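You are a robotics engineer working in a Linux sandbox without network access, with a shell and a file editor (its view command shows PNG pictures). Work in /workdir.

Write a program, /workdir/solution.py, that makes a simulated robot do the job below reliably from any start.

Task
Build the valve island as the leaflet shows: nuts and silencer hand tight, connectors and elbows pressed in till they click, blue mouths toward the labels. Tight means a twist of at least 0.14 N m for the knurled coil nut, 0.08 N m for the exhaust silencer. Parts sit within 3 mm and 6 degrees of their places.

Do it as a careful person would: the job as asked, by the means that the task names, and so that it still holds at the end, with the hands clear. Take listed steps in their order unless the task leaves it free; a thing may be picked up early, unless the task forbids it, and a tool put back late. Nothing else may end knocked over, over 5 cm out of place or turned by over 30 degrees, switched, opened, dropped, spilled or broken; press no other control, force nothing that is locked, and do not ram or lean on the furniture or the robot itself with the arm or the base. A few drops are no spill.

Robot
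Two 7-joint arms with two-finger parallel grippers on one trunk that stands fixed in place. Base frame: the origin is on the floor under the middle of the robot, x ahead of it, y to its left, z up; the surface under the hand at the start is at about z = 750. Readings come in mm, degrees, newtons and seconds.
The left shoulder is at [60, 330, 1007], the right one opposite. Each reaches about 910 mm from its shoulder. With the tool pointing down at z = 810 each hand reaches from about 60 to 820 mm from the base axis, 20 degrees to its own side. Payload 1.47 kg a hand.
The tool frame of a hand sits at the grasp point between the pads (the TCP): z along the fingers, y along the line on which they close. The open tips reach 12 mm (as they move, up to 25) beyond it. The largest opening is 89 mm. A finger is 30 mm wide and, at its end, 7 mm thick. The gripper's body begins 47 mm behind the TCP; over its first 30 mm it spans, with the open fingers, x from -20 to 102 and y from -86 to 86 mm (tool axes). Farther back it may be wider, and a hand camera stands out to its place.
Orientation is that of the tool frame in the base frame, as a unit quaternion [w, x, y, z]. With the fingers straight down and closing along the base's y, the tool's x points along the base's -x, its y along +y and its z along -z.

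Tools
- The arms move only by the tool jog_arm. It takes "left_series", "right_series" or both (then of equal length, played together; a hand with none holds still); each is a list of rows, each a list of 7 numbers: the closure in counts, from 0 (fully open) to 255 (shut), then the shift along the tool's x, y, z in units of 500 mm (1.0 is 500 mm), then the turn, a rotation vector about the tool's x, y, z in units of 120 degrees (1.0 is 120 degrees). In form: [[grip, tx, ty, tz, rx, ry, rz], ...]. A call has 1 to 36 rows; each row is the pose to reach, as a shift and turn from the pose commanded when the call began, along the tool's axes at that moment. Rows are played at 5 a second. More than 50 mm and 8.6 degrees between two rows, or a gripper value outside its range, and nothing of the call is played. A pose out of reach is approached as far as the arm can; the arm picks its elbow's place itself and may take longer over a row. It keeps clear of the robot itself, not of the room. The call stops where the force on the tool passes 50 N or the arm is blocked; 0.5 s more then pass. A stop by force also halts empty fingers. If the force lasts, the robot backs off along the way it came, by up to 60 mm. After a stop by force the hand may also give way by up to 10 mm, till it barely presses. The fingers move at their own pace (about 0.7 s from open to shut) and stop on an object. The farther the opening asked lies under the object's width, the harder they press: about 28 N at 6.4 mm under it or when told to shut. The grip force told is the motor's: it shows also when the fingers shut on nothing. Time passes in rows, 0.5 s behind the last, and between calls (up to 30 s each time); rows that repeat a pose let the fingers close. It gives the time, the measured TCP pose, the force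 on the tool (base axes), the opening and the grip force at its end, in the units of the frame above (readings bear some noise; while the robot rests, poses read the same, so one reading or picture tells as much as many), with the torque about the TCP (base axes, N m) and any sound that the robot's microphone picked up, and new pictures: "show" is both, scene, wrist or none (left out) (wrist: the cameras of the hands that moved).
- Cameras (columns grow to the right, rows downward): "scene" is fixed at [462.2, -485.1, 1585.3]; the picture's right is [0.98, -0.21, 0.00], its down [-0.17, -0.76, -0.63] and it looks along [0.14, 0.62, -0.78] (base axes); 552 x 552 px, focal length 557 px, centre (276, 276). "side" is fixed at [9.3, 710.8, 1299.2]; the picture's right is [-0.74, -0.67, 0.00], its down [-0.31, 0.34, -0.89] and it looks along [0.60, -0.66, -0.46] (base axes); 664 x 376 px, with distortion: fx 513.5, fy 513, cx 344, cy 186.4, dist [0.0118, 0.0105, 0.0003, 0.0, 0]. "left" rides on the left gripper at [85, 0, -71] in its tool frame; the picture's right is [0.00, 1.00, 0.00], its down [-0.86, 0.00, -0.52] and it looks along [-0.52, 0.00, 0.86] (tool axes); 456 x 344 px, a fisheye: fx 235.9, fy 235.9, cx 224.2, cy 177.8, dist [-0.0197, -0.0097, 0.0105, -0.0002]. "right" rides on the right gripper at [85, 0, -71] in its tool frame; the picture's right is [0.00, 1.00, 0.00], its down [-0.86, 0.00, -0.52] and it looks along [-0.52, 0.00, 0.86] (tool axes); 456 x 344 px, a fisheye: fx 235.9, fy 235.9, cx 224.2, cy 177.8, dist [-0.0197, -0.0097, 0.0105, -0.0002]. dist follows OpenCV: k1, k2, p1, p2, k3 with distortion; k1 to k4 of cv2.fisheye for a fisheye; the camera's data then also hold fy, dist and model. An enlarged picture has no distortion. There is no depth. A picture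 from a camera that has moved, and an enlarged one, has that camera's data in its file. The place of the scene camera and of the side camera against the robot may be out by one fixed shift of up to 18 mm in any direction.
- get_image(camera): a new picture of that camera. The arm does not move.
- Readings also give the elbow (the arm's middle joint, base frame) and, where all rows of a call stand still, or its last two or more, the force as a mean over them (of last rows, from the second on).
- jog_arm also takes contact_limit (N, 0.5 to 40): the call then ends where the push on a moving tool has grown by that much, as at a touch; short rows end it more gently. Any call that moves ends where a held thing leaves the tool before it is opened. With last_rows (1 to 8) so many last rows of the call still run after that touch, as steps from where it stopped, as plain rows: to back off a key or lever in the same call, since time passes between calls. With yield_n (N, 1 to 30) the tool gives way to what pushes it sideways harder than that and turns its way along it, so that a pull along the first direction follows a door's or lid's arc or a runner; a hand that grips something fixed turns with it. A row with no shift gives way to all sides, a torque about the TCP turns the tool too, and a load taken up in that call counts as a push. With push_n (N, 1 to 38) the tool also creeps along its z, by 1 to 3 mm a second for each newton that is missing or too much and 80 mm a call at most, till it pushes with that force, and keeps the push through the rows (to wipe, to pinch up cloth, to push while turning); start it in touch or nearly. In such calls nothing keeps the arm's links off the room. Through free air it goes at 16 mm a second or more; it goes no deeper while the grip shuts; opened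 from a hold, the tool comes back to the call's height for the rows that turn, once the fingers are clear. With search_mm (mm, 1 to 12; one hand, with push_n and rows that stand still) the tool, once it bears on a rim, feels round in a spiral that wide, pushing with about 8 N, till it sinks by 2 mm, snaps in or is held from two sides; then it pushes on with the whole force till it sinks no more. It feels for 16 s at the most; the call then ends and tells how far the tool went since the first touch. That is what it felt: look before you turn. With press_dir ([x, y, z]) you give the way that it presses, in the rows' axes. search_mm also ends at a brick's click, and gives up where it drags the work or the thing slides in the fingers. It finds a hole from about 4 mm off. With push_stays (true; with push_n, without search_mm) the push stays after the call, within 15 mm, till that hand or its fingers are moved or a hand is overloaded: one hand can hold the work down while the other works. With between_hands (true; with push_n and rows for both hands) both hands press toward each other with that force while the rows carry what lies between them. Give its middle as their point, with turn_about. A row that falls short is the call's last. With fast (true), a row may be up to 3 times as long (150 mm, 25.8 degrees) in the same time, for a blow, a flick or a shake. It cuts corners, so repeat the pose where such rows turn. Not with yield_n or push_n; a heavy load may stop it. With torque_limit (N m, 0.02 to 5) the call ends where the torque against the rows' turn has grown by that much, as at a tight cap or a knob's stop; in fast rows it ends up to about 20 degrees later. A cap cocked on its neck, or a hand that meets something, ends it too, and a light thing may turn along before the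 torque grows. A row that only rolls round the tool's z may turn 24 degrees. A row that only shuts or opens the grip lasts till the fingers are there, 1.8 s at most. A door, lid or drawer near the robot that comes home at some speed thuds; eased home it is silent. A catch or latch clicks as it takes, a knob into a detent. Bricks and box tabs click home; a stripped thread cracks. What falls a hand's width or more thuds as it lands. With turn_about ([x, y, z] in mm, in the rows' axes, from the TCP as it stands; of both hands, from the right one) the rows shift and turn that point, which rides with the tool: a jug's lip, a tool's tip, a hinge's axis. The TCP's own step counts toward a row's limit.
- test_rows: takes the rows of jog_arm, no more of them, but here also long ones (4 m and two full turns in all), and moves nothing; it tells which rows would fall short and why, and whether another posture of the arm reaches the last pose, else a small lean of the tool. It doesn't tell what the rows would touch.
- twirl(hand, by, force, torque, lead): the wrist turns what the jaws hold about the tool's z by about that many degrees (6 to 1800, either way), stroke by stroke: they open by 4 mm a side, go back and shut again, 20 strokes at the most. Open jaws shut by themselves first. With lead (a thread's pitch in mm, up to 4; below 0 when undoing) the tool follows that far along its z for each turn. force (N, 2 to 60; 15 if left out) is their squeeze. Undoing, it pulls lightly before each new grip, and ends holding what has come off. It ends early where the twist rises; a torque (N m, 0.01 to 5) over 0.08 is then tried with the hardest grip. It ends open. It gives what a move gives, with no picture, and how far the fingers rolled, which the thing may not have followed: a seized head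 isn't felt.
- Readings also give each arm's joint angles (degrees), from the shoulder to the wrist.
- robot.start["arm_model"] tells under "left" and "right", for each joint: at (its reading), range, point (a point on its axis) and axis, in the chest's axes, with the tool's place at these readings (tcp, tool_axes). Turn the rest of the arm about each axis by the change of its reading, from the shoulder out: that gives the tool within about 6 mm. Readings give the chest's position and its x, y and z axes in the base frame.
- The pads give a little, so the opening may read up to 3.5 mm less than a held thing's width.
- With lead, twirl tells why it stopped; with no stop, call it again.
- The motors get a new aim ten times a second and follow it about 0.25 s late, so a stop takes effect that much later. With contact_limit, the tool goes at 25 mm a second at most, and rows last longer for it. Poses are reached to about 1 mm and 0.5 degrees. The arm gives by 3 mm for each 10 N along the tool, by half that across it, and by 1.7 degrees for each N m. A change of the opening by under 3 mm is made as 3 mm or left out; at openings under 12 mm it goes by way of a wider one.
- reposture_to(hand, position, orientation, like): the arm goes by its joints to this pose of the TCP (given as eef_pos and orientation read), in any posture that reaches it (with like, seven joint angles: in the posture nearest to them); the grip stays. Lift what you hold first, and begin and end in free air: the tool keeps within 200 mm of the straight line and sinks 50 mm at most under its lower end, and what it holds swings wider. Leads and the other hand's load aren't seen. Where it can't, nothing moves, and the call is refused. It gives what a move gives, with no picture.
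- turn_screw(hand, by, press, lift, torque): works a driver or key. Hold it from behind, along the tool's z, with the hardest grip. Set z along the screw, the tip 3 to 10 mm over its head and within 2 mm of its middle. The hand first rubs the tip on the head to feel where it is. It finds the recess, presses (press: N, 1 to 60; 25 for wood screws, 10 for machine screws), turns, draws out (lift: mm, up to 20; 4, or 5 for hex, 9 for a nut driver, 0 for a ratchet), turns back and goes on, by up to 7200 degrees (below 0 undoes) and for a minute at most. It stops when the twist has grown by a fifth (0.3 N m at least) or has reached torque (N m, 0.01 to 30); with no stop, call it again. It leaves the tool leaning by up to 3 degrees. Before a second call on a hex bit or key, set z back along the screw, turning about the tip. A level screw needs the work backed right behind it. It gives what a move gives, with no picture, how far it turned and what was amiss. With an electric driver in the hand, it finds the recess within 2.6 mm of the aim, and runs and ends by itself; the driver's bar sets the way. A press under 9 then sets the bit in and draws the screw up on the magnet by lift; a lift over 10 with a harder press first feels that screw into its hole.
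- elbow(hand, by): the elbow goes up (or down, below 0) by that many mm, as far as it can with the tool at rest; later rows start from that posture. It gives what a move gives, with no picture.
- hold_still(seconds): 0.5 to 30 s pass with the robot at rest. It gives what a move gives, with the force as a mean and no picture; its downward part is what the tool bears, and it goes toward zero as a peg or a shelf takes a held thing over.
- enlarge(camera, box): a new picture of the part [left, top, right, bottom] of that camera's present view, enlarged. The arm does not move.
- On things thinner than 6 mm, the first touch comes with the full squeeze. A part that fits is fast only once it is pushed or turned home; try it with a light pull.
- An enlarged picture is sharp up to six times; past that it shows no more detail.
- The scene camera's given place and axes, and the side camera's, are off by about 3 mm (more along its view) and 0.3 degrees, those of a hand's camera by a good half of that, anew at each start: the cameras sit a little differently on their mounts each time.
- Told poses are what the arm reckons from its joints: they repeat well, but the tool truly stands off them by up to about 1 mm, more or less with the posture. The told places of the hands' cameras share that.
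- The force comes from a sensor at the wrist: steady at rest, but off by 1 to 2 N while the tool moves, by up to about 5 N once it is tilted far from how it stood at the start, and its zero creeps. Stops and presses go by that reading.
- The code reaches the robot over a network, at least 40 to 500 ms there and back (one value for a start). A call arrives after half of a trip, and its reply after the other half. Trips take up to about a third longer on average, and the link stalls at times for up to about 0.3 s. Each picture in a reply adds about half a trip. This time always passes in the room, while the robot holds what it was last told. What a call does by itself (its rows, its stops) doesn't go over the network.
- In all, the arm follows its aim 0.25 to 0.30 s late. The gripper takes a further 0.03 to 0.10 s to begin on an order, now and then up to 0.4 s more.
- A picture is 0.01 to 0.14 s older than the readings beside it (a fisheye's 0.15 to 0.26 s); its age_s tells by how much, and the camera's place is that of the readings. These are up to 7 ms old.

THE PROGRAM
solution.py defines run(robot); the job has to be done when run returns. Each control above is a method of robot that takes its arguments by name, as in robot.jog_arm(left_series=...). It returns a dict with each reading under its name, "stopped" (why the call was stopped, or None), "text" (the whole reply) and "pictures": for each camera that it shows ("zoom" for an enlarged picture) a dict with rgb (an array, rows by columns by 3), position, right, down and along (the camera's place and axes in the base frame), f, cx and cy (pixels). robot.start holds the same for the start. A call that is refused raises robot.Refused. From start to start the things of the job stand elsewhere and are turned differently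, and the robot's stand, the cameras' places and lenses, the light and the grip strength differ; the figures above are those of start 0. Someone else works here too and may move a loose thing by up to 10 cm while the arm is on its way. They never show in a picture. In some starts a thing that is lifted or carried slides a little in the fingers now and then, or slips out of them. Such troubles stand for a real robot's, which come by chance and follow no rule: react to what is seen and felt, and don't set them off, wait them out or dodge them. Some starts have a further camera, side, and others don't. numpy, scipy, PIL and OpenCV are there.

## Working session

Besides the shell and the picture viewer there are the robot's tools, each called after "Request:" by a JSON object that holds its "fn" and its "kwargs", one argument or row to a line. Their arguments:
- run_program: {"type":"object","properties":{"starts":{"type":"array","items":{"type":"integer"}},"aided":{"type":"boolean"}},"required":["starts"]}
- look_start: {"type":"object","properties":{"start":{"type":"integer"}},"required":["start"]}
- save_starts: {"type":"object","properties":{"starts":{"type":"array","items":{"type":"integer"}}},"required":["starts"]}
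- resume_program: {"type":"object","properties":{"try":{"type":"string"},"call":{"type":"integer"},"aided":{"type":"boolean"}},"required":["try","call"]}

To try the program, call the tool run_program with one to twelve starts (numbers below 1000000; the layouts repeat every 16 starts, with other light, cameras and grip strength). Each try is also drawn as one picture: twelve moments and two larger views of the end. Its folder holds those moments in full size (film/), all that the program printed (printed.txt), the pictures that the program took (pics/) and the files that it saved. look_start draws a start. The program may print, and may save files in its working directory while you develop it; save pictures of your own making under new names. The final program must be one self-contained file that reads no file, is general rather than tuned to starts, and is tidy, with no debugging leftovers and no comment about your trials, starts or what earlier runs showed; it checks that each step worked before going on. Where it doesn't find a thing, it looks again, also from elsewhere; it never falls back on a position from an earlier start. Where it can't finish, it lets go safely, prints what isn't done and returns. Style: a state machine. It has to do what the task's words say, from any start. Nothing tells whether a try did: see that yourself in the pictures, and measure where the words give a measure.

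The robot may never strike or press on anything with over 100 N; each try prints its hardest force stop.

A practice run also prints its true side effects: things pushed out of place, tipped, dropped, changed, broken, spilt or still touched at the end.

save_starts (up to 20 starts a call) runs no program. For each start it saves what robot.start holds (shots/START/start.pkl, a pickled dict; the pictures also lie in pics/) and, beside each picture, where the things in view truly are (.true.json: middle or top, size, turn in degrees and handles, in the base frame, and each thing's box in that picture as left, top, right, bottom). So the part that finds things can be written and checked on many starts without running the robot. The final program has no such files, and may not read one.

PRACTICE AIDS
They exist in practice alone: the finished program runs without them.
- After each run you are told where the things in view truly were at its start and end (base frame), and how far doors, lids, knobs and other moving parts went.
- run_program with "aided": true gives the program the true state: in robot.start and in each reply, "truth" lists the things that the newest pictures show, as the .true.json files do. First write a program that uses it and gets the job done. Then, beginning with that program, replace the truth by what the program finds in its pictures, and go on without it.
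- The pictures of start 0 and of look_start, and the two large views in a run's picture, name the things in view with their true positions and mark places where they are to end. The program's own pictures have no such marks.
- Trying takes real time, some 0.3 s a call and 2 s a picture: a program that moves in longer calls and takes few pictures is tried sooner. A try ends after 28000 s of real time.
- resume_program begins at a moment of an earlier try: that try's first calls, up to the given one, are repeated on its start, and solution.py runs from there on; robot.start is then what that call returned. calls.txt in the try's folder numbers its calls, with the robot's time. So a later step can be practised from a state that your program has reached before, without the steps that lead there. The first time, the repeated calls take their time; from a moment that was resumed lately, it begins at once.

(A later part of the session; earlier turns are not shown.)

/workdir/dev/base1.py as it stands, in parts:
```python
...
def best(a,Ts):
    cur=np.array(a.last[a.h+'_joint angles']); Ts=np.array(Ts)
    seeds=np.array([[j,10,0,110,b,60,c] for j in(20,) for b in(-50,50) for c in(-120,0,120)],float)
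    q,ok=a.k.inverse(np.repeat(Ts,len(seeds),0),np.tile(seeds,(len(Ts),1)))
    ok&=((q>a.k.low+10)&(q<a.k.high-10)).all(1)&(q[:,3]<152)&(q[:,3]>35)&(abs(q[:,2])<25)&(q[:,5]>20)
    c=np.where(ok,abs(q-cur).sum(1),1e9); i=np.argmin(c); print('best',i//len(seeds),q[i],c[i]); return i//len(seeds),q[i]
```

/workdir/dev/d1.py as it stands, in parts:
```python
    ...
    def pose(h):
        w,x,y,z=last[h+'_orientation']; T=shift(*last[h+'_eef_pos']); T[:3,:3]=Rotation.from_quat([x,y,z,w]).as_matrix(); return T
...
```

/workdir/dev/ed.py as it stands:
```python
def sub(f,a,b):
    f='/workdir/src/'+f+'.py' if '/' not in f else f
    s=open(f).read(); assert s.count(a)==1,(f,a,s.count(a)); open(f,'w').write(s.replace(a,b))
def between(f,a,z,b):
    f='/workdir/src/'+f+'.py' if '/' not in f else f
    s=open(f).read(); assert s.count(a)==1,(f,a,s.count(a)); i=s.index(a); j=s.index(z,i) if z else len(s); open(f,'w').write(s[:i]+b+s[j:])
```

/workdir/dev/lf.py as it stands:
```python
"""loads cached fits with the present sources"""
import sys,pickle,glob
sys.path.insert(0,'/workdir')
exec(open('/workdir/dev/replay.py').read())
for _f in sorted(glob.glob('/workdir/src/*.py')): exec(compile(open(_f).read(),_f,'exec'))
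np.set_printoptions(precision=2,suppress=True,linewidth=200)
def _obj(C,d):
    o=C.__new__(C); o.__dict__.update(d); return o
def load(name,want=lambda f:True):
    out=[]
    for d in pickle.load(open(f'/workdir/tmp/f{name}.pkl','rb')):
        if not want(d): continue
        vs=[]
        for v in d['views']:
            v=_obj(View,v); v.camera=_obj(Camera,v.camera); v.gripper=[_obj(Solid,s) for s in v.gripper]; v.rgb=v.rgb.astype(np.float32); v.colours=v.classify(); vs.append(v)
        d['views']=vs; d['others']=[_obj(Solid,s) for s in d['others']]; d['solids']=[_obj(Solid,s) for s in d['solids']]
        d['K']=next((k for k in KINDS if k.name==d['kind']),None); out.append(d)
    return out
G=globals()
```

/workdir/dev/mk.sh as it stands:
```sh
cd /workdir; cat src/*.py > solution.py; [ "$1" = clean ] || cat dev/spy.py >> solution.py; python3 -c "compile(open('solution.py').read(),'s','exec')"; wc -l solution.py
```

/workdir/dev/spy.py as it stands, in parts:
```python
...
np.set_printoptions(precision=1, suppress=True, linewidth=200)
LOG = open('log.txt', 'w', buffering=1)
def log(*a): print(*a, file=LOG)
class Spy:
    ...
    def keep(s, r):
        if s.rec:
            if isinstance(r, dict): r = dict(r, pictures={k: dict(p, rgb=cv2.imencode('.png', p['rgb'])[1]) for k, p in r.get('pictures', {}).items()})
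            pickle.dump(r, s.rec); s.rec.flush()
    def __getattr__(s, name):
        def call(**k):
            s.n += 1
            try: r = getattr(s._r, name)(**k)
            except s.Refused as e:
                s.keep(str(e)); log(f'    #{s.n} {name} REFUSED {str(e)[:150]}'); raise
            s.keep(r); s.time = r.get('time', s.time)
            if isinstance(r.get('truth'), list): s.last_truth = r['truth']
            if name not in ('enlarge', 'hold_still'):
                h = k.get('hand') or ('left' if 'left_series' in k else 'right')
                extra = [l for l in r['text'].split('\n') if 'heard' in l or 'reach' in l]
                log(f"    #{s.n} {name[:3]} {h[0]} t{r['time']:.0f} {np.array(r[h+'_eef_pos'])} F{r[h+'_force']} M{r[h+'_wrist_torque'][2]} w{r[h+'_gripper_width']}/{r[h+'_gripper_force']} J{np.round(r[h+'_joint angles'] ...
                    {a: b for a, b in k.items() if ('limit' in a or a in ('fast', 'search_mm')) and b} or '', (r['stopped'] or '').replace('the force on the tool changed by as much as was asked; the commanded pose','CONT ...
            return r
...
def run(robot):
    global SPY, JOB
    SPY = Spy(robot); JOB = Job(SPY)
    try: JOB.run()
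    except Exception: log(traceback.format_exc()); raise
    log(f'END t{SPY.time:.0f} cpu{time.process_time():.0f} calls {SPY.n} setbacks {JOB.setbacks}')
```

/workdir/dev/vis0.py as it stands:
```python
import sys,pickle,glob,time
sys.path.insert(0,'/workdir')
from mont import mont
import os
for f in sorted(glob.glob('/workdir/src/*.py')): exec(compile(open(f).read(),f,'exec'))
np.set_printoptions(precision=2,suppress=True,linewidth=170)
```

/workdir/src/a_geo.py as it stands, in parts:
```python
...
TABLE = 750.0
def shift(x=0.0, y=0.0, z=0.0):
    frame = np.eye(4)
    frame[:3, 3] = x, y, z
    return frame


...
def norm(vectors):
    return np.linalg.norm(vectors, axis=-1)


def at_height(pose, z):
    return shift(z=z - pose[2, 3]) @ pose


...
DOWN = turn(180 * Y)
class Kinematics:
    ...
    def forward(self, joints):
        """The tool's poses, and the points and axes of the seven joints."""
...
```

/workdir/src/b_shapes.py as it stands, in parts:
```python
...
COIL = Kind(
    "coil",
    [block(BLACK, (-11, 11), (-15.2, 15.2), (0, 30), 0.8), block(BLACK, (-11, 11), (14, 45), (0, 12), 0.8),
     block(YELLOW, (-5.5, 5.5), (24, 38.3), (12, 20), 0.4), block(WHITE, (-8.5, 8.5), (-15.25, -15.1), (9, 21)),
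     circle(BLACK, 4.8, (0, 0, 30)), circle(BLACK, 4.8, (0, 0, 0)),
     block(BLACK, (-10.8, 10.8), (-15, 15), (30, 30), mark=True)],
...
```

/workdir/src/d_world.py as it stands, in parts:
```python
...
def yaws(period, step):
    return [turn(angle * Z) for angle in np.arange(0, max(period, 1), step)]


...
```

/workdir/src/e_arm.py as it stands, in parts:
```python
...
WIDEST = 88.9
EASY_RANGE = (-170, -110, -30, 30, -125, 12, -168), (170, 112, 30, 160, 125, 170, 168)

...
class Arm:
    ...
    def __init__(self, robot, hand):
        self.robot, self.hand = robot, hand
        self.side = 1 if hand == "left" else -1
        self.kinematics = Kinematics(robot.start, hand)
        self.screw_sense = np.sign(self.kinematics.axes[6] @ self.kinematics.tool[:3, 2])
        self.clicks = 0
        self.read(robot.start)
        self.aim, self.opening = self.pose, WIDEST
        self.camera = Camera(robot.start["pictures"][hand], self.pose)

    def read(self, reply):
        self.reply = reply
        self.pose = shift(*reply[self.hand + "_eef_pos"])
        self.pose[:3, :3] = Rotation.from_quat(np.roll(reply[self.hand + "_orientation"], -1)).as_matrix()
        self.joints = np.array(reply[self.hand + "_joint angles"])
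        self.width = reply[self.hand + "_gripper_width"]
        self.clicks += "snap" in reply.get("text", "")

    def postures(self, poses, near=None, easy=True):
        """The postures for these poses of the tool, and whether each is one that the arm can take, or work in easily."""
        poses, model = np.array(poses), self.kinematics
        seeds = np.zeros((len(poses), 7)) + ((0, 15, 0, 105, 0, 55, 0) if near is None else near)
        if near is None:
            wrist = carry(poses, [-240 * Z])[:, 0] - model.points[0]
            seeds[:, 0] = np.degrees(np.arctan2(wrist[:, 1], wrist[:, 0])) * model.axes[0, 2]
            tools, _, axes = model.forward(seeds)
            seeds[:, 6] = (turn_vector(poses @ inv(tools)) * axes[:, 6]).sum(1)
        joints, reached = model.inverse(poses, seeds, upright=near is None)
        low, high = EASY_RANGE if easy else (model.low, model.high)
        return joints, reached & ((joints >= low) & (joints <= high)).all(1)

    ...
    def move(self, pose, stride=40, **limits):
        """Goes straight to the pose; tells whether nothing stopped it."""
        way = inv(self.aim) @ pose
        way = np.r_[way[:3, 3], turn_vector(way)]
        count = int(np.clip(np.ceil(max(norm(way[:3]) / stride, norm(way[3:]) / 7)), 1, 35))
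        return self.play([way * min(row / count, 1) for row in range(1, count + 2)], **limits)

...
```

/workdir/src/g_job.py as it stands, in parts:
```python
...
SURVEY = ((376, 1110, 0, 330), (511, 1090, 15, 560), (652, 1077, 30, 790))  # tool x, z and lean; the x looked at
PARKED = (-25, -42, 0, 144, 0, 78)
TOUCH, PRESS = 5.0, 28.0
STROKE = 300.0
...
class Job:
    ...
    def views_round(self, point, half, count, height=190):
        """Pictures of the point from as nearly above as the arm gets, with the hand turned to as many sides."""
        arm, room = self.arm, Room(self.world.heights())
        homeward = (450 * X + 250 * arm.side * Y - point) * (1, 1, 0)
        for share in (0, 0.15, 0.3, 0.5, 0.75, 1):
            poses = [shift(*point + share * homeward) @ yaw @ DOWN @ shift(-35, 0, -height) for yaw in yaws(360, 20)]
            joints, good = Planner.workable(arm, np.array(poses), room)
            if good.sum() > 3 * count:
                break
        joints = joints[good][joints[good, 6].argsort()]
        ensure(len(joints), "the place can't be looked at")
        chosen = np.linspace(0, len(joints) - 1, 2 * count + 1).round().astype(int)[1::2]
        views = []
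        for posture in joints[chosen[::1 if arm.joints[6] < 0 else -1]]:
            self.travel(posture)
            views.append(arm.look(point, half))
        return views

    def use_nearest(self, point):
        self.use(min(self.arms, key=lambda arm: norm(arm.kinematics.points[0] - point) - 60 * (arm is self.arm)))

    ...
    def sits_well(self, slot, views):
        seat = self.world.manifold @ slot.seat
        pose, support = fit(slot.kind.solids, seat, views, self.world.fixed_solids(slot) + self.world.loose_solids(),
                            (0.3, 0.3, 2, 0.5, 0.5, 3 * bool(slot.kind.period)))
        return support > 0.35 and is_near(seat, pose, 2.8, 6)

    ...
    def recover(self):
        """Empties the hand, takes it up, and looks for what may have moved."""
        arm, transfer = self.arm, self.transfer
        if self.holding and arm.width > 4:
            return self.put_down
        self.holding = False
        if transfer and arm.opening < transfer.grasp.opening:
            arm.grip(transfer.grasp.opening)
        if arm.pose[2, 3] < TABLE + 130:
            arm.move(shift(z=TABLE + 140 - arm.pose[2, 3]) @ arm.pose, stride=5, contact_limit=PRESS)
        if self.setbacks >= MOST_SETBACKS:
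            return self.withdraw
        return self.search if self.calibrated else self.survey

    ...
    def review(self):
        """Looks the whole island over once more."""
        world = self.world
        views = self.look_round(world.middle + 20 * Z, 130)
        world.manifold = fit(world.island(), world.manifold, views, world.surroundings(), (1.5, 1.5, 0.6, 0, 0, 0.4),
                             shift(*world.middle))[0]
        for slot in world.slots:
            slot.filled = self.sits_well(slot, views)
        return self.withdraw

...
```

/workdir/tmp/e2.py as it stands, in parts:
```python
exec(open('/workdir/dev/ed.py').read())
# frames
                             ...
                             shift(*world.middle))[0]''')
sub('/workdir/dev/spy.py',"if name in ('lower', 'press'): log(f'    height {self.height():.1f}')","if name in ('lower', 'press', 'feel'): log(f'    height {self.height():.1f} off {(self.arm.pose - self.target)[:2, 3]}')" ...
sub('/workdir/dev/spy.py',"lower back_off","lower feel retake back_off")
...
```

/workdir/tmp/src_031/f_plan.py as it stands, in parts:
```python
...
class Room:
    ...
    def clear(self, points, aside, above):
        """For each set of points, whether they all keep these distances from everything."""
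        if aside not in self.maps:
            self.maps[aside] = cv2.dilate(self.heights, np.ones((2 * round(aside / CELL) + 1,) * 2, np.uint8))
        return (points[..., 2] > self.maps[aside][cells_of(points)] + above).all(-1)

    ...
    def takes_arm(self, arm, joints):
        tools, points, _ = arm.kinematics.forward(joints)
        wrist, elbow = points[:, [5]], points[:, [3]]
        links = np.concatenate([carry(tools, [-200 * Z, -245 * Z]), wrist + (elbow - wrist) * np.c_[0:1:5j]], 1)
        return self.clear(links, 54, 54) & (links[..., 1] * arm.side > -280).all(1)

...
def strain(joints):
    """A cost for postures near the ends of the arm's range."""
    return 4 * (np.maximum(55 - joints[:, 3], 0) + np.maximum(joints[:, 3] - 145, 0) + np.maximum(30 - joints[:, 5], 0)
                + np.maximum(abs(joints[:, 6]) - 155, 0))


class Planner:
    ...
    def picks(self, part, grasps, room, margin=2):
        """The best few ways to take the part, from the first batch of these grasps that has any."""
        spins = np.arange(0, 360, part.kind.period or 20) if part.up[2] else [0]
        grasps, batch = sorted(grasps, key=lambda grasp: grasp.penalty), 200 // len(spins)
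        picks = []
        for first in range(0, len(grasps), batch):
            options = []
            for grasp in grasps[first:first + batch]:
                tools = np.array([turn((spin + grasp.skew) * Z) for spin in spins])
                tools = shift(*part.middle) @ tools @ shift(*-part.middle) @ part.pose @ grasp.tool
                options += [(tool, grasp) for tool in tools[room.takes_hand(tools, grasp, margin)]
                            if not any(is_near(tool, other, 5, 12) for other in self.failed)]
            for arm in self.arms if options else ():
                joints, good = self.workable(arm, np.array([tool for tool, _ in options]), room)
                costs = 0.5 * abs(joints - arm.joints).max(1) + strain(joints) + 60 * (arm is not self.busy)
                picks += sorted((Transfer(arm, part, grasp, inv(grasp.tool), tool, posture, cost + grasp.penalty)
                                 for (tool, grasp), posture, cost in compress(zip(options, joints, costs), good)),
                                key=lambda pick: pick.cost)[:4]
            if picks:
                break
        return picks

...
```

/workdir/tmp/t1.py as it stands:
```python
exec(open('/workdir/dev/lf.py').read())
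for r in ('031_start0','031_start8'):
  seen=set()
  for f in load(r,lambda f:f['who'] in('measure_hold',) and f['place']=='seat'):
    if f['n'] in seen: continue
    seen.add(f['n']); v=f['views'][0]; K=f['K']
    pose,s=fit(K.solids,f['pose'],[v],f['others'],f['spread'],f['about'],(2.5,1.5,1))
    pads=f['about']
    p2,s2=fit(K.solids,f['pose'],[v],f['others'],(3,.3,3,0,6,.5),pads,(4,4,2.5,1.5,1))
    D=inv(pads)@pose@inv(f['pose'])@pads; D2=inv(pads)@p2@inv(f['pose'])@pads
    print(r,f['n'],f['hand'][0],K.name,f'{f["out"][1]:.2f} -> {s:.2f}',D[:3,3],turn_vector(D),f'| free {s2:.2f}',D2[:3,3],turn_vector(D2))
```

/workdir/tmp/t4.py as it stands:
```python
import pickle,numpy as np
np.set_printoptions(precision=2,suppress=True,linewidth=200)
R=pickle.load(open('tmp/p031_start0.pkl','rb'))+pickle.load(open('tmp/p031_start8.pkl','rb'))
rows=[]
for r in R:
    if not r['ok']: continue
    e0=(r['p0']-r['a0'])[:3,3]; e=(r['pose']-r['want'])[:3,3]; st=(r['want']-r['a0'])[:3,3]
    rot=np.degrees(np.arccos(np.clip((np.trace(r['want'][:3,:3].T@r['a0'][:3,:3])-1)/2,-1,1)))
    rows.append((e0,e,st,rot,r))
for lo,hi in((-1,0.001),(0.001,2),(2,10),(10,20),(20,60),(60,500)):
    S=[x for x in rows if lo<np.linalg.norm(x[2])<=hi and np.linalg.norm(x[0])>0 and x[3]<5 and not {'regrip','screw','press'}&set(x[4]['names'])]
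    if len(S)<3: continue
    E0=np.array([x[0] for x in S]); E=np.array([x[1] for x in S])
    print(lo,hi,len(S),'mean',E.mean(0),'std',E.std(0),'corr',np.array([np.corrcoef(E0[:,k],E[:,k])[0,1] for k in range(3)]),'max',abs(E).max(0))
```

View /workdir/tmp/m.png

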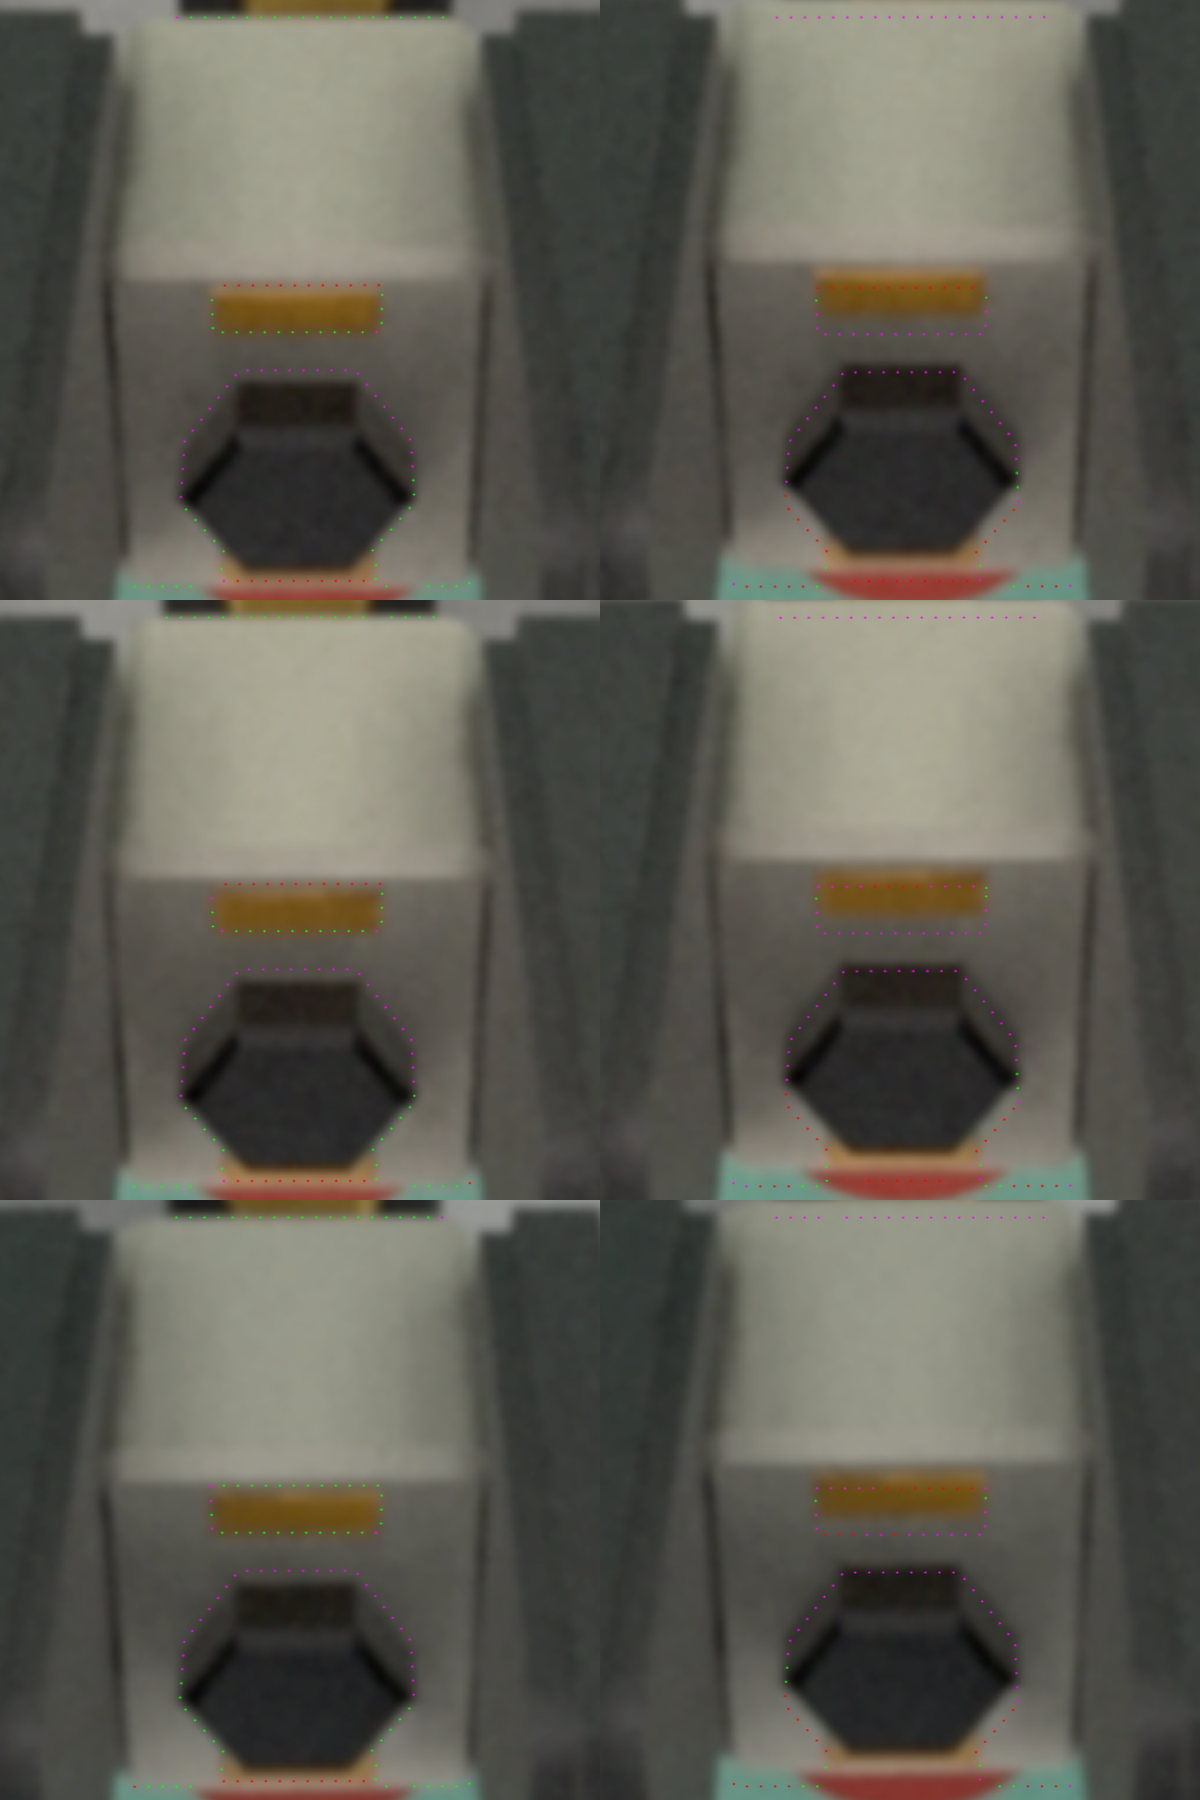

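```bash
cd /workdir && cat > tmp/e3.py <<'EOF'
exec(open('/workdir/dev/ed.py').read())
sub('g_job','PARKED = (-25, -42, 0, 144, 0, 78)\n','')
sub('e_arm','EASY_RANGE =','PARKED = (-25, -42, 0, 144, 0, 78)\nEASY_RANGE =')
sub('e_arm','''        self.clicks = 0
''','''        self.shoulder = self.kinematics.points[0]
        self.parked_hand = self.kinematics.forward(np.r_[PARKED, 0])[0][0, :3, 3]
        self.clicks = 0
''')
sub('e_arm','''    def postures(self''','''    def homeward(self, point):
        """The level way from the point to where this arm works best."""
        return (450 * X + 250 * self.side * Y - point) * (1, 1, 0)

    def postures(self''')
sub('f_plan','''        tools, points, _ = arm.kinematics.forward(joints)
        wrist''','''        """For each posture, whether the links keep off the room and off the other arm, which is parked."""
        tools, points, _ = arm.kinematics.forward(joints)
        wrist''')
sub('f_plan','''[-200 * Z, -245 * Z]''','''[-100 * Z, -200 * Z, -245 * Z]''')
sub('f_plan','''        return self.clear(links, 54, 54) & (links[..., 1] * arm.side > -280).all(1)''',
'''        mirrored = links[..., :2] * (1, -1)
        apart = (norm(mirrored - arm.shoulder[:2]) > 240) & (norm(mirrored - arm.parked_hand[:2]) > 210)
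        return self.clear(links[:, 1:], 54, 54) & apart.all(1)''')
sub('f_plan','''    return 4 * (np.maximum(55 - joints[:, 3], 0) + np.maximum(joints[:, 3] - 145, 0) + np.maximum(30 - joints[:, 5], 0)
                + np.maximum(abs(joints[:, 6]) - 155, 0))''','''    low, high = np.transpose([(-60, 55), (-90, 48), (-90, 90), (55, 145), (-55, 55), (30, 180), (-155, 155)])
    return 4 * abs(joints - joints.clip(low, high)).sum(1)''')
sub('f_plan','"""A cost for postures near the ends of the arm\'s range."""','"""A cost for stretched, folded or twisted postures."""')
sub('f_plan','60 * (arm is not self.busy)','40 * (arm is not self.busy)')
sub('g_job','''        homeward = (450 * X + 250 * arm.side * Y - point) * (1, 1, 0)
        for share in (0, 0.15, 0.3, 0.5, 0.75, 1):
            poses = [shift(*point + share * homeward) @ yaw @ DOWN @ shift(-35, 0, -height) for yaw in yaws(360, 20)]
''','''        for share in (0, 0.15, 0.3, 0.5, 0.75, 1):
            over = shift(*point + share * arm.homeward(point))
            poses = [over @ yaw @ DOWN @ shift(-35, 0, -height) for yaw in yaws(360, 20)]
''')
sub('g_job','norm(arm.kinematics.points[0] - point)','norm(arm.shoulder - point)')
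sub('g_job','''        if arm.pose[2, 3] < TABLE + 130:
            arm.move(shift(z=TABLE + 140 - arm.pose[2, 3]) @ arm.pose, stride=5, contact_limit=PRESS)
''','''        for share in (0, 0.2, 0.4):
            if arm.pose[2, 3] < TABLE + 130:
                above = shift(*share * arm.homeward(arm.pose[:3, 3])) @ at_height(arm.pose, TABLE + 140)
                arm.move(above, stride=5, contact_limit=PRESS)
''')
sub('g_job','''        """Looks the whole island over once more."""''','''        """Looks the island over once more; the coils are hidden under the parts that they bear."""''')
sub('g_job','slot.filled = self.sits_well(slot, views)','slot.filled = slot.kind is COIL or self.sits_well(slot, views)')
sub('/workdir/dev/spy.py',"""t{r['time']:.0f} {np""","""t{r['time']:.0f} r{time.time()-t0:.0f} {np""")
sub('/workdir/dev/spy.py',"            s.n += 1\n","            s.n += 1; t0 = time.time()\n")
sub('/workdir/dev/spy.py',"            s.keep(r); s.time","            REAL[name + '+search' * ('search_mm' in k)] += time.time() - t0\n            s.keep(r); s.time")
sub('/workdir/dev/spy.py',"LOG = open(","import collections\nREAL = collections.Counter()\nLOG = open(")
sub('/workdir/dev/spy.py',"setbacks {JOB.setbacks}')","real { {k: round(v) for k, v in REAL.items()} }')")
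EOF
python3 tmp/e3.py && sh dev/mk.sh && cat dev/t4.py
```

```text
1741 solution.py
exec(open('/workdir/dev/t1.py').read().split("if __name__")[0])
class R:
    def __init__(s,st): s.start=st
def load_world(s):
    f=f'/workdir/tmp/W{s}.pkl'
    w=World()
    if os.path.exists(f): d=pickle.load(open(f,'rb'))
    else:
        S=[v for v in views(s) if 's' in v.name[-3:]]; w.map_out(S)
        if w.strip[1,0]>0: w.strip=w.strip@shift(168)@turn(180*Z); w.ground=raise_over(w.ground,placed(STRIP,w.strip))
        d=dict(w.__dict__,leaflet=[(x.colour,x.points,x.planes) for x in w.leaflet],slots=None); pickle.dump(d,open(f,'wb'))
    d.pop('slots',None); w.__dict__.update(d); w.leaflet=[Solid(*x) for x in d['leaflet']]
    w.loose=[Part([k for k in KINDS if k.name==n][0],T) for n,T in pickle.load(open(f'/workdir/tmp/w{s}.pkl','rb'))[2]]
    return w
def simulate(s,w,verbose=False):
    r=R(pickle.load(open(f'/workdir/shots/{s}/start.pkl','rb'))); arms=[Arm(r,h) for h in('left','right')]; busy=arms[0]; log=[]; t0=time.time()
    for slot in w.slots:
            kind=slot.kind
            for n in range(6):
                parts=[p for p in w.loose if p.kind is kind]
                P=Planner(w,arms,busy,w.manifold@slot.seat); t=P.plan(parts,(P.advance,P.shift_aside))
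                if not t: log.append(f'FAIL({kind.name} {[(p.middle.round().tolist(),p.up.tolist()) for p in parts]})'); break
                a=busy=t.arm; j=a.postures([shift(z=APPROACH)@t.pick],t.joints)[0][0]; W=t.grasp.width
                r0=Room(w.heights()).route(a,j,np.r_[hand_points(t.grasp.opening),finger_points(t.grasp.opening)])
                room=Room(w.heights(t.part)); w.loose.remove(t.part)
                put=t.tool_over_goal(t.entry+HOVER); a.aim=shift(z=20)@t.pick; a.joints=a.postures([a.aim],t.joints)[0][0]
                j,ok=a.postures([put],t.goal_joints); cloud=np.r_[hand_points(W),finger_points(W),carry(t.held,kind.points)]
                rt=room.route(a,j[0],cloud) if ok[0] else None
                log.append(kind.name[:3]+a.hand[0].upper()+t.place[0]+('' if (Part(kind,t.goal).up!=t.part.up).any() or t.place=='seat' else '*')+('' if rt else '!noroute')+('' if r0 else '!noreach')+(f'~{t.grasp.penalty:.0f}' if t.grasp.penalty>=130 else ''))
                if verbose: print(log[-1],t.part.middle.round(),t.goal[:3,3].round(),t.joints.round(),j[0].round(),round(t.cost),rt and (round(rt[0]),round(rt[2])))
                a.pose=a.aim=put; a.joints=j[0]
                if t.place=='seat': slot.filled=True; break
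                w.loose.append(t.settled())
    print(s,'%.0fs'%(time.time()-t0),len(log),' '.join(log))
if __name__=='__main__':
    for s in map(int,sys.argv[1:]): simulate(s,load_world(s),len(sys.argv)==2)
```

```bash
cd /workdir && ls tmp/W*.pkl tmp/w*.pkl | tr '\n' ' '; sed -i 's/w.manifold@slot.seat); t=P.plan/w.manifold@slot.seat,[]); t=P.plan/; s/t.entry+HOVER/t.hover/' dev/t4.py; head -30 dev/t1.py; timeout 550 sh -c 'python3 dev/t4.py 0 2 4 5 7 8 & python3 dev/t4.py 9 10 11 12 13 14; wait'
```

```text
tmp/W0.pkl tmp/W10.pkl tmp/W11.pkl tmp/W12.pkl tmp/W13.pkl tmp/W14.pkl tmp/W2.pkl tmp/W4.pkl tmp/W5.pkl tmp/W7.pkl tmp/W8.pkl tmp/W9.pkl tmp/w0.pkl tmp/w10.pkl tmp/w11.pkl tmp/w12.pkl tmp/w13.pkl tmp/w14.pkl tmp/w2.pkl tmp/w4.pkl tmp/w5.pkl tmp/w7.pkl tmp/w8.pkl tmp/w9.pkl exec(open('/workdir/dev/vis0.py').read())
class Cam:
    def __init__(s): s.table=np.array([-.46,-.14,4.7],'f4'); s.correction=np.eye(4)
def views(s):
    D=pickle.load(open(f'/workdir/runs/025_start{s}/data.pkl','rb')); cams={'left':Cam(),'right':Cam()}
    V=[View(d['pic'],d['tool'],88.9,cams[d['hand']]) for d in D]
    for v,d in zip(V,D): v.name=d['hand']+d['name']; v.truth=d['truth']; v.raw=d['pic']['rgb']
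    return V
PAL=np.array([[0,110,0],[0,0,0],[255,255,255],[0,0,255],[255,0,0],[0,255,255],[30,90,160]],'f4')
def show(v): return (v.colours@PAL).astype('u1')
def draw(v,solids,others=[],im=None,col=(255,0,255)):
    im=v.raw[...,::-1].copy() if im is None else im
    p=outline(v,solids,others,3)[0]
    for q in v.project(p): cv2.circle(im,tuple((q*16).round().astype(int)),8,col,-1,cv2.LINE_AA,4)
    return im
if __name__=='__main__':
    ims=[]
    for s in [2,7,10,12,13,8]:
        V=views(s); ims+=[V[4].raw[...,::-1],show(V[4]),V[14].raw[...,::-1],show(V[14])]
    mont(ims,'/workdir/tmp/m.png',6,310)
0 6s 29 coiLs coiLs coiLs coiLs~200 nutLs nutLs nutLs nutLs silLt* silLh silRs conLt conLs conLt conLs conLt* conLt conLs conRt*~132 conRt conLs elbLh elbLs~135 elbRh elbRs~135 elbLh elbLs~135 elbRh elbRs~135
2 6s 30 coiLs coiLs coiRs coiLs nutLs nutLs nutLs nutLs silRt*~334 silRh silRs conRt conLs conLt conLs conRt conRs conRt*~134 conRt conRs elbRh elbRs~200 elbLh elbRs elbRt* elbRh elbRs elbRt* elbRh elbRs
4 8s 32 coiLs coiLs coiLs coiLt* coiLs nutLs nutLs nutRs nutRt* nutRs silLh silRs conLt conLs conLt conLs conLt* conRt conRs conRt* conRt conRs elbLh elbRs elbLh elbRs elbRt* elbRh elbRs~200 elbRt* elbLh elbLs
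5 8s 32 coiRs coiLs coiRs coiLs nutLs nutLs nutLs nutLt* nutLs silRt* silRh silRs conLt conLs conRt conRs conRt* conLt conRs conRt* conRt conRs elbLh elbRs elbRh elbRs~200 elbRt* elbRh elbRs~200 elbRt* elbLh elbRs
7 7s 31 coiLs coiLs coiLs coiLs nutLs nutLs nutLs nutLt* nutLs silLh silRs conRt conRs conRt conRs conRt* conRt conRs conRt* conRt conRs elbRh elbRs elbRh elbRs~135 elbRt* elbRh elbRs elbLt* elbLh elbRs
8 6s 29 coiLs coiLs coiLs coiLs nutLs nutLs nutLs nutRs silRh silRs conRt conRs conRt conRs conRt* conRt conLs conRt* conRt conRs elbLh elbRs elbRh elbRs elbRh elbRs~200 elbRt* elbRh elbRs~200
9 7s 31 coiLs coiLs~200 coiLs coiLt* coiLs nutRs nutLs nutLs nutRt* nutRs silRh silRs conRt conRs conLt conLs conRt conRs conRt conRs elbRh elbRs elbLt*~162 elbRh elbRs elbRt*~135 elbRh elbRs~200 elbRt* elbRh elbRs
10 8s 32 coiLs coiLs~200 coiLs coiRs nutRs nutRs nutLs nutLs silRt* silRh silRs conRt conLs conRt conRs conRt* conLt conRs conRt* conRt conRs elbRh elbRs elbRt* elbRh elbRs elbRt* elbRh elbRs elbRt* elbLh elbRs
11 10s 35 coiLs coiLs coiLt*~166 coiLs coiLt* coiRs~200 nutRs nutLs nutLs nutRt* nutRs silRt* silRh silRs conLt conLs conRt conRs conRt* conLt conRs conRt* conRt conRs elbRh elbRs elbRt* elbRh elbRs elbRt* elbRh elbRs elbRt* elbRh elbRs
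12 7s 30 coiLs coiLs coiLs coiLs nutLs nutLs nutLs nutLs silLt*~360 silLh silRs conRt conLs conRt conLs conLt* conRt conLs conLt* conLt conLs elbLh*~143 elbLs~135 elbRh elbRs~135 elbRh elbRs~135 elbLt* elbRh elbRs~135
13 7s 31 coiLs coiLs coiLs coiLs nutLs nutRs nutRs FAIL(nut []) silLt* silRh silRs conRt conLs conRt conRs conLt conRs conLt* conRt conLs elbRh elbRs~200 elbRt* elbRh elbRs elbRt* elbRh elbRs elbRt* elbLh elbLs
14 7s 32 coiRs coiLs coiLs coiRt* coiRs nutLs nutLs nutLs nutLs silRt* silLh silRs conRt conRs conRt conRs conRt*~138 conRt conRs conRt*~134 conRt conRs elbRh elbRs elbRh elbRs elbRt* elbRh elbRs elbRt*~479 elbRh elbRs
```

Request:
{"fn": "run_program", "kwargs": {
  "starts": [2,13],
  "aided": true
}}

```text
start 2: the program ran to its end; ended at 1720 s after 867 calls; force stops 0; side effects: none; picture: runs/036_start2/film.png
truly, at the start (base frame, mm): valve coil middle [277.0, 152.0, 765.0], turned -48.0 degrees; valve coil middle [445.0, 259.0, 765.0], turned -174.0 degrees; valve coil middle [615.0, 291.0, 765.0], turned 5.0 degrees; valve coil middle [549.0, 364.0, 765.0], turned -9.0 degrees; knurled coil nut middle [396.0, 174.0, 756.0], turned 155.0 degrees; knurled coil nut middle [364.0, 52.0, 756.0], turned 35.0 degrees; knurled coil nut middle [470.0, -141.0, 756.0], turned -129.0 degrees; knurled coil nut middle [666.0, 169.0, 756.0], turned 119.0 degrees; coil connector middle [678.0, 2.0, 761.0], turned -86.0 degrees; coil connector middle [253.0, -144.0, 761.0], turned -24.0 degrees; coil connector middle [546.0, -300.0, 761.0], turned -124.0 degrees; coil connector middle [665.0, -235.0, 761.0], turned 6.0 degrees; air elbow middle [668.0, 227.0, 757.0], turned -10.0 degrees; air elbow middle [620.0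, -336.0, 757.0], turned 104.0 degrees; air elbow middle [384.0, -213.0, 757.0], turned -45.0 degrees; air elbow middle [521.0, -202.0, 757.0], turned 130.0 degrees
truly, at the end (base frame, mm): valve coil middle [527.0, 22.0, 797.0], turned -90.0 degrees; valve coil middle [528.0, 112.0, 797.0], turned -90.0 degrees; valve coil middle [527.0, 67.0, 797.0], turned -90.0 degrees; valve coil middle [527.0, -23.0, 797.0], turned -90.0 degrees; knurled coil nut middle [512.0, 67.0, 818.0], turned 135.0 degrees; knurled coil nut middle [512.0, 22.0, 818.0], turned 55.0 degrees; knurled coil nut middle [512.0, 112.0, 818.0], turned -59.0 degrees; knurled coil nut middle [512.0, -23.0, 818.0], turned 96.0 degrees; coil connector middle [544.0, 111.0, 808.0], turned -90.0 degrees; coil connector middle [543.0, 67.0, 808.0], turned 90.0 degrees; coil connector middle [543.0, 22.0, 808.0], turned 89.0 degrees; coil connector middle [543.0, -23.0, 807.0], turned 90.0 degrees; air elbow middle [473.0, 67.0, 789.0], turned -90.0 degrees; air elbow middle [473.0, -23.0, 789.0], turned -91.0 degrees; air elbow middle [473.0, 112.0, 789.0], turned -90.0 degrees; air elbow middle [473.0, 22.0, 789.0], turned -91.0 degrees
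Not fitted: nut, nut, silencer, connector, connector, connector

start 13: the program ran to its end; ended at 1978 s after 1149 calls; force stops 0; side effects: none; picture: runs/036_start13/film.png
truly, at the start (base frame, mm): valve coil middle [402.0, 143.0, 765.0], turned 126.0 degrees; valve coil middle [449.0, 309.0, 765.0], turned 148.0 degrees; valve coil middle [636.0, 331.0, 765.0], turned -169.0 degrees; valve coil middle [693.0, 219.0, 765.0], turned 5.0 degrees; knurled coil nut middle [561.0, -308.0, 756.0], turned 168.0 degrees; knurled coil nut middle [542.0, 206.0, 756.0], turned -52.0 degrees; knurled coil nut middle [671.0, -136.0, 756.0], turned -160.0 degrees; knurled coil nut middle [617.0, 22.0, 756.0], turned -95.0 degrees; coil connector middle [561.0, -174.0, 761.0], turned 63.0 degrees; coil connector middle [358.0, -88.0, 761.0], turned 108.0 degrees; coil connector middle [624.0, 118.0, 761.0], turned 161.0 degrees; coil connector middle [472.0, -282.0, 761.0], turned 158.0 degrees; air elbow middle [697.0, -52.0, 757.0], turned -137.0 degrees; air elbow middle [359.0, -15.0, 757.0], turned -125.0 degrees; air elbow middle [492.0, -219.0, 757.0], turned 102.0 degrees; air elbow middle [693.0, 102.0, 757.0], turned 63.0 degrees
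truly, at the end (base frame, mm): valve coil middle [527.0, -23.0, 797.0], turned -91.0 degrees; valve coil middle [527.0, 22.0, 797.0], turned -89.0 degrees; valve coil middle [527.0, 67.0, 797.0], turned -90.0 degrees; valve coil middle [527.0, 112.0, 797.0], turned -91.0 degrees; knurled coil nut middle [512.0, -23.0, 818.0], turned -167.0 degrees; knurled coil nut middle [512.0, 67.0, 818.0], turned -72.0 degrees; knurled coil nut middle [512.0, 22.0, 818.0], turned -171.0 degrees; knurled coil nut middle [512.0, 112.0, 818.0], turned -60.0 degrees; coil connector middle [543.0, 111.0, 808.0], turned -91.0 degrees; coil connector middle [543.0, 67.0, 808.0], turned -90.0 degrees; coil connector middle [543.0, -23.0, 808.0], turned 90.0 degrees; coil connector middle [543.0, 23.0, 808.0], turned -89.0 degrees; air elbow middle [472.0, 22.0, 789.0], turned -90.0 degrees; air elbow middle [473.0, 67.0, 789.0], turned -91.0 degrees; air elbow middle [472.0, -23.0, 789.0], turned -90.0 degrees; air elbow middle [473.0, 112.0, 789.0], turned -91.0 degrees
grasp: the part isn't held as it should be
carry: the arm was stopped on its way
carry: the arm was stopped on its way
align: there is no room for the hand
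The valve island is built.
```

```bash
cd /workdir; python3 dev/sum.py 036
```

```text
036_start13 ["END t1978 cpu108 calls 1149 real {'reposture_to': 437, 'hold_still': 217, 'enlarge': 212, 'jog_arm': 1897, 'jog_arm+search': 119}"] The valve island is built.
    coil seat l27.0>-0.2(-1.,-0.) l-0.2 l1.9>-0.6(-1.4,1.) r-0.5 | coil table 4 | nut seat r6.1 l6.6 r6.0 r5.4 | sile table 1 | sile hole r0.4 | sile seat r3.5 | conn table 5 | conn seat r5.9 r6.0 r4.9 l6.2 | elbo hole r-0.7 r3.4>-2.6(-0.8,-0.8) r3.2>-2.9(-0.8,-0.7) l0.5 | elbo seat r1.6 r0.7 r14.0>1.2(-0.3,-0.1) l14.2>1.1(-0.9,0.9) | elbo table 4
    min support {'calibrate_on_m': 0.87, 'calibrate_on_f': 0.77, 'measure_hold': 0.57, 'measure_seat': 0.32, 'sits_well': 0.76, 'align': 0.95, 'review': 0.74} reach 40 grasp 39
    #73 SETBACK grasp the part isn't held as it should be [coil]
    #75 search t125 [coil]
    #127 SETBACK carry the arm was stopped on its way [coil]
    #129 search t204 [coil]
    #203 SETBACK carry the arm was stopped on its way [coil]
    #205 search t332 [coil]
    #966 SETBACK align there is no room for the hand [elbow]
    #966 put_down t1665 [elbow]
036_start2 ["END t1719 cpu78 calls 867 real {'reposture_to': 304, 'hold_still': 166, 'enlarge': 159, 'jog_arm': 1824, 'jog_arm+search': 48}"] Not fitted: nut, nut, silencer, connector, connector, connector
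    coil seat l-0.5 l-0.7 r-0.2 l0.3 | nut seat l5.8 l5.7 l5.6 l5.9 | sile table 1 | sile hole r0.6 | sile seat r3.8 | conn table 5 | conn seat l5.2 l5.1 r5.0 r5.7 | elbo hole r0.1 l0.1 r5.1>-3.6(-0.2,0.6) r0.0 | elbo seat r13.8>1.2(0.1,-0.2) r14.4>1.4(-0.5,-0.4) r14.3>1.4(-0.1,-0.1) r1.1 | elbo table 2
    min support {'calibrate_on_m': 0.86, 'calibrate_on_f': 0.87, 'measure_hold': 0.57, 'measure_seat': 0.33, 'sits_well': 0.7, 'align': 0.93, 'review': 0.62} reach 31 grasp 30
```

```bash
cd /workdir && for d in runs/02[5-9]* runs/03*; do echo "$d $(stat -c %y $d/solution.py | cut -c12-19) $(stat -c %y $d/film.png | cut -c12-19) $(wc -l < $d/calls.txt) $(ls -tr $d/pics | head -1 | xargs -I{} stat -c %y $d/pics/{} | cut -c12-19) $(ls -tr $d/pics | tail -1 | xargs -I{} stat -c %y $d/pics/{} | cut -c12-19)"; done; grep -A22 "^review" runs/036_start2/log.txt | cut -c1-150
```

```text
runs/025_start0 13:48:29 00:00:00 40 00:00:00 00:00:00
runs/025_start10 13:49:10 00:00:00 40 00:00:00 00:00:00
runs/025_start11 13:49:05 00:00:00 40 00:00:00 00:00:00
runs/025_start12 13:49:46 00:00:00 40 00:00:00 00:00:00
runs/025_start13 13:49:50 00:00:00 40 00:00:00 00:00:00
runs/025_start14 13:49:47 00:00:00 40 00:00:00 00:00:00
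runs/025_start2 13:49:09 00:00:00 40 00:00:00 00:00:00
runs/025_start4 13:48:29 00:00:00 40 00:00:00 00:00:00
runs/025_start5 13:48:26 00:00:00 40 00:00:00 00:00:00
runs/025_start7 13:49:08 00:00:00 40 00:00:00 00:00:00
runs/025_start8 13:48:30 00:00:00 40 00:00:00 00:00:00
runs/025_start9 13:49:50 00:00:00 40 00:00:00 00:00:00
runs/026_start6 14:34:38 00:00:00 109 00:00:00 00:00:00
runs/027_start6 14:40:52 00:00:00 119 00:00:00 00:00:00
runs/028_start6 14:46:29 00:00:00 167 00:00:00 00:00:00
runs/029_start6 14:52:56 00:00:00 804 00:00:00 00:00:00
runs/030_start0 15:35:02 00:00:00 36 00:00:00 00:00:00
runs/030_start2 15:34:59 00:00:00 71 00:00:00 00:00:00
runs/030_start4 15:34:33 00:00:00 71 00:00:00 00:00:00
runs/030_start5 15:34:30 00:00:00 74 00:00:00 00:00:00
runs/030_start7 15:34:34 00:00:00 71 00:00:00 00:00:00
runs/030_start8 15:34:34 00:00:00 71 00:00:00 00:00:00
runs/031_start0 15:41:56 00:00:00 940 00:00:00 00:00:00
runs/031_start10 15:41:57 00:00:00 1172 00:00:00 00:00:00
runs/031_start5 15:41:54 00:00:00 706 00:00:00 00:00:00
runs/031_start8 15:41:56 00:00:00 919 00:00:00 00:00:00
runs/032_start10 16:46:36 00:00:00 164  
runs/033_start10 16:56:10 00:00:00 856  
runs/034_start10 17:48:24 00:00:00 832  
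runs/035_start2 18:02:11 00:00:00 562 00:00:00 00:00:00
runs/035_start5 18:02:08 00:00:00 950 00:00:00 00:00:00
runs/036_start13 18:53:12 00:00:00 1149 00:00:00 00:00:00
runs/036_start2 18:53:14 00:00:00 867 00:00:00 00:00:00
review t1700 cpu76  
    #859 jog r t1703 r1 [478.6 -23.3 859.1] F[-0.6, -0.3, -0.3] M0.0 w88.8/0.1 J[32, 16, 4, 115, -2, 48, -142]  
    #860 rep r t1705 r1 [ 529.1   -8.  1022.4] F[-0.3, -0.2, -0.3] M0.01 w88.8/0.0 J[36, 18, -2, 84, 0, 77, -86]  
    #863 rep r t1710 r2 [ 507.9   18.8 1022.7] F[-0.4, -0.3, -0.2] M0.01 w88.8/0.0 J[39, 18, -1, 85, 0, 77, -2]  
    #864 rep r t1713 r2 [ 484.8   44.8 1022.3] F[-0.3, -0.1, -0.1] M0.01 w88.8/0.1 J[44, 18, -3, 85, 1, 77, 81]  
    fit review #866 support 0.62 moved [ 1.7  0.5 -1. ] [0. 0. 0.]
    fit sits_well #866 support 0.70 moved [-0.5  0.7 -2.1] [-0.5 -0.5  0. ]
    fit sits_well #866 support 0.75 moved [-0.4  0.5 -3.4] [-0.3  0.1  0. ]
    fit sits_well #866 support 0.76 moved [ 0.   0.1 -1.8] [ 0.  0. -0.]
    fit sits_well #866 support 0.83 moved [-0.3 -0.4 -3.3] [ 0.  -0.1 -0. ]
    fit sits_well #866 support 0.76 moved [-0.2 -0.2 -4.2] [ 1.5 -0.5  0. ]
    fit sits_well #866 support 0.93 moved [ 0.   0.6 -3.8] [-0.6 -0.3  0.9]
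    fit sits_well #866 support 0.93 moved [-0.2  0.6 -3.5] [-0.2 -0.3  1. ]
    fit sits_well #866 support 0.87 moved [-0.3 -0.1 -3.1] [-0.   0.  -0.1]
    fit sits_well #866 support 0.87 moved [-0.3 -0.6 -2.7] [0.2 0.1 0.1]
    fit sits_well #866 support 0.77 moved [-0.1  0.7 -2.2] [-0.3 -2.1 -1.2]
    fit sits_well #866 support 0.79 moved [-0.4  0.2 -2.1] [-0.3 -1.6 -0.8]
    fit sits_well #866 support 0.75 moved [-0.1  0.2 -2.1] [ 0.1 -1.9 -0.1]
    fit sits_well #866 support 0.75 moved [-0.2 -0.1 -2.2] [ 0.4 -1.5 -0.1]
withdraw t1715 cpu78  
    #867 rep r t1719 r2 [ 303.9 -444.5 1018.1] F[-0.4, -0.4, -0.1] M0.01 w88.8/0.0 J[-25, -42, 0, 144, 0, 78, 81]  
END t1719 cpu78 calls 867 real {'reposture_to': 304, 'hold_still': 166, 'enlarge': 159, 'jog_arm': 1824, 'jog_arm+search': 48}ls: cannot access 'runs/032_start10/pics': No such file or directory
ls: cannot access 'runs/032_start10/pics': No such file or directory
ls: cannot access 'runs/033_start10/pics': No such file or directory
ls: cannot access 'runs/033_start10/pics': No such file or directory
ls: cannot access 'runs/034_start10/pics': No such file or directory
ls: cannot access 'runs/034_start10/pics': No such file or directory
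```

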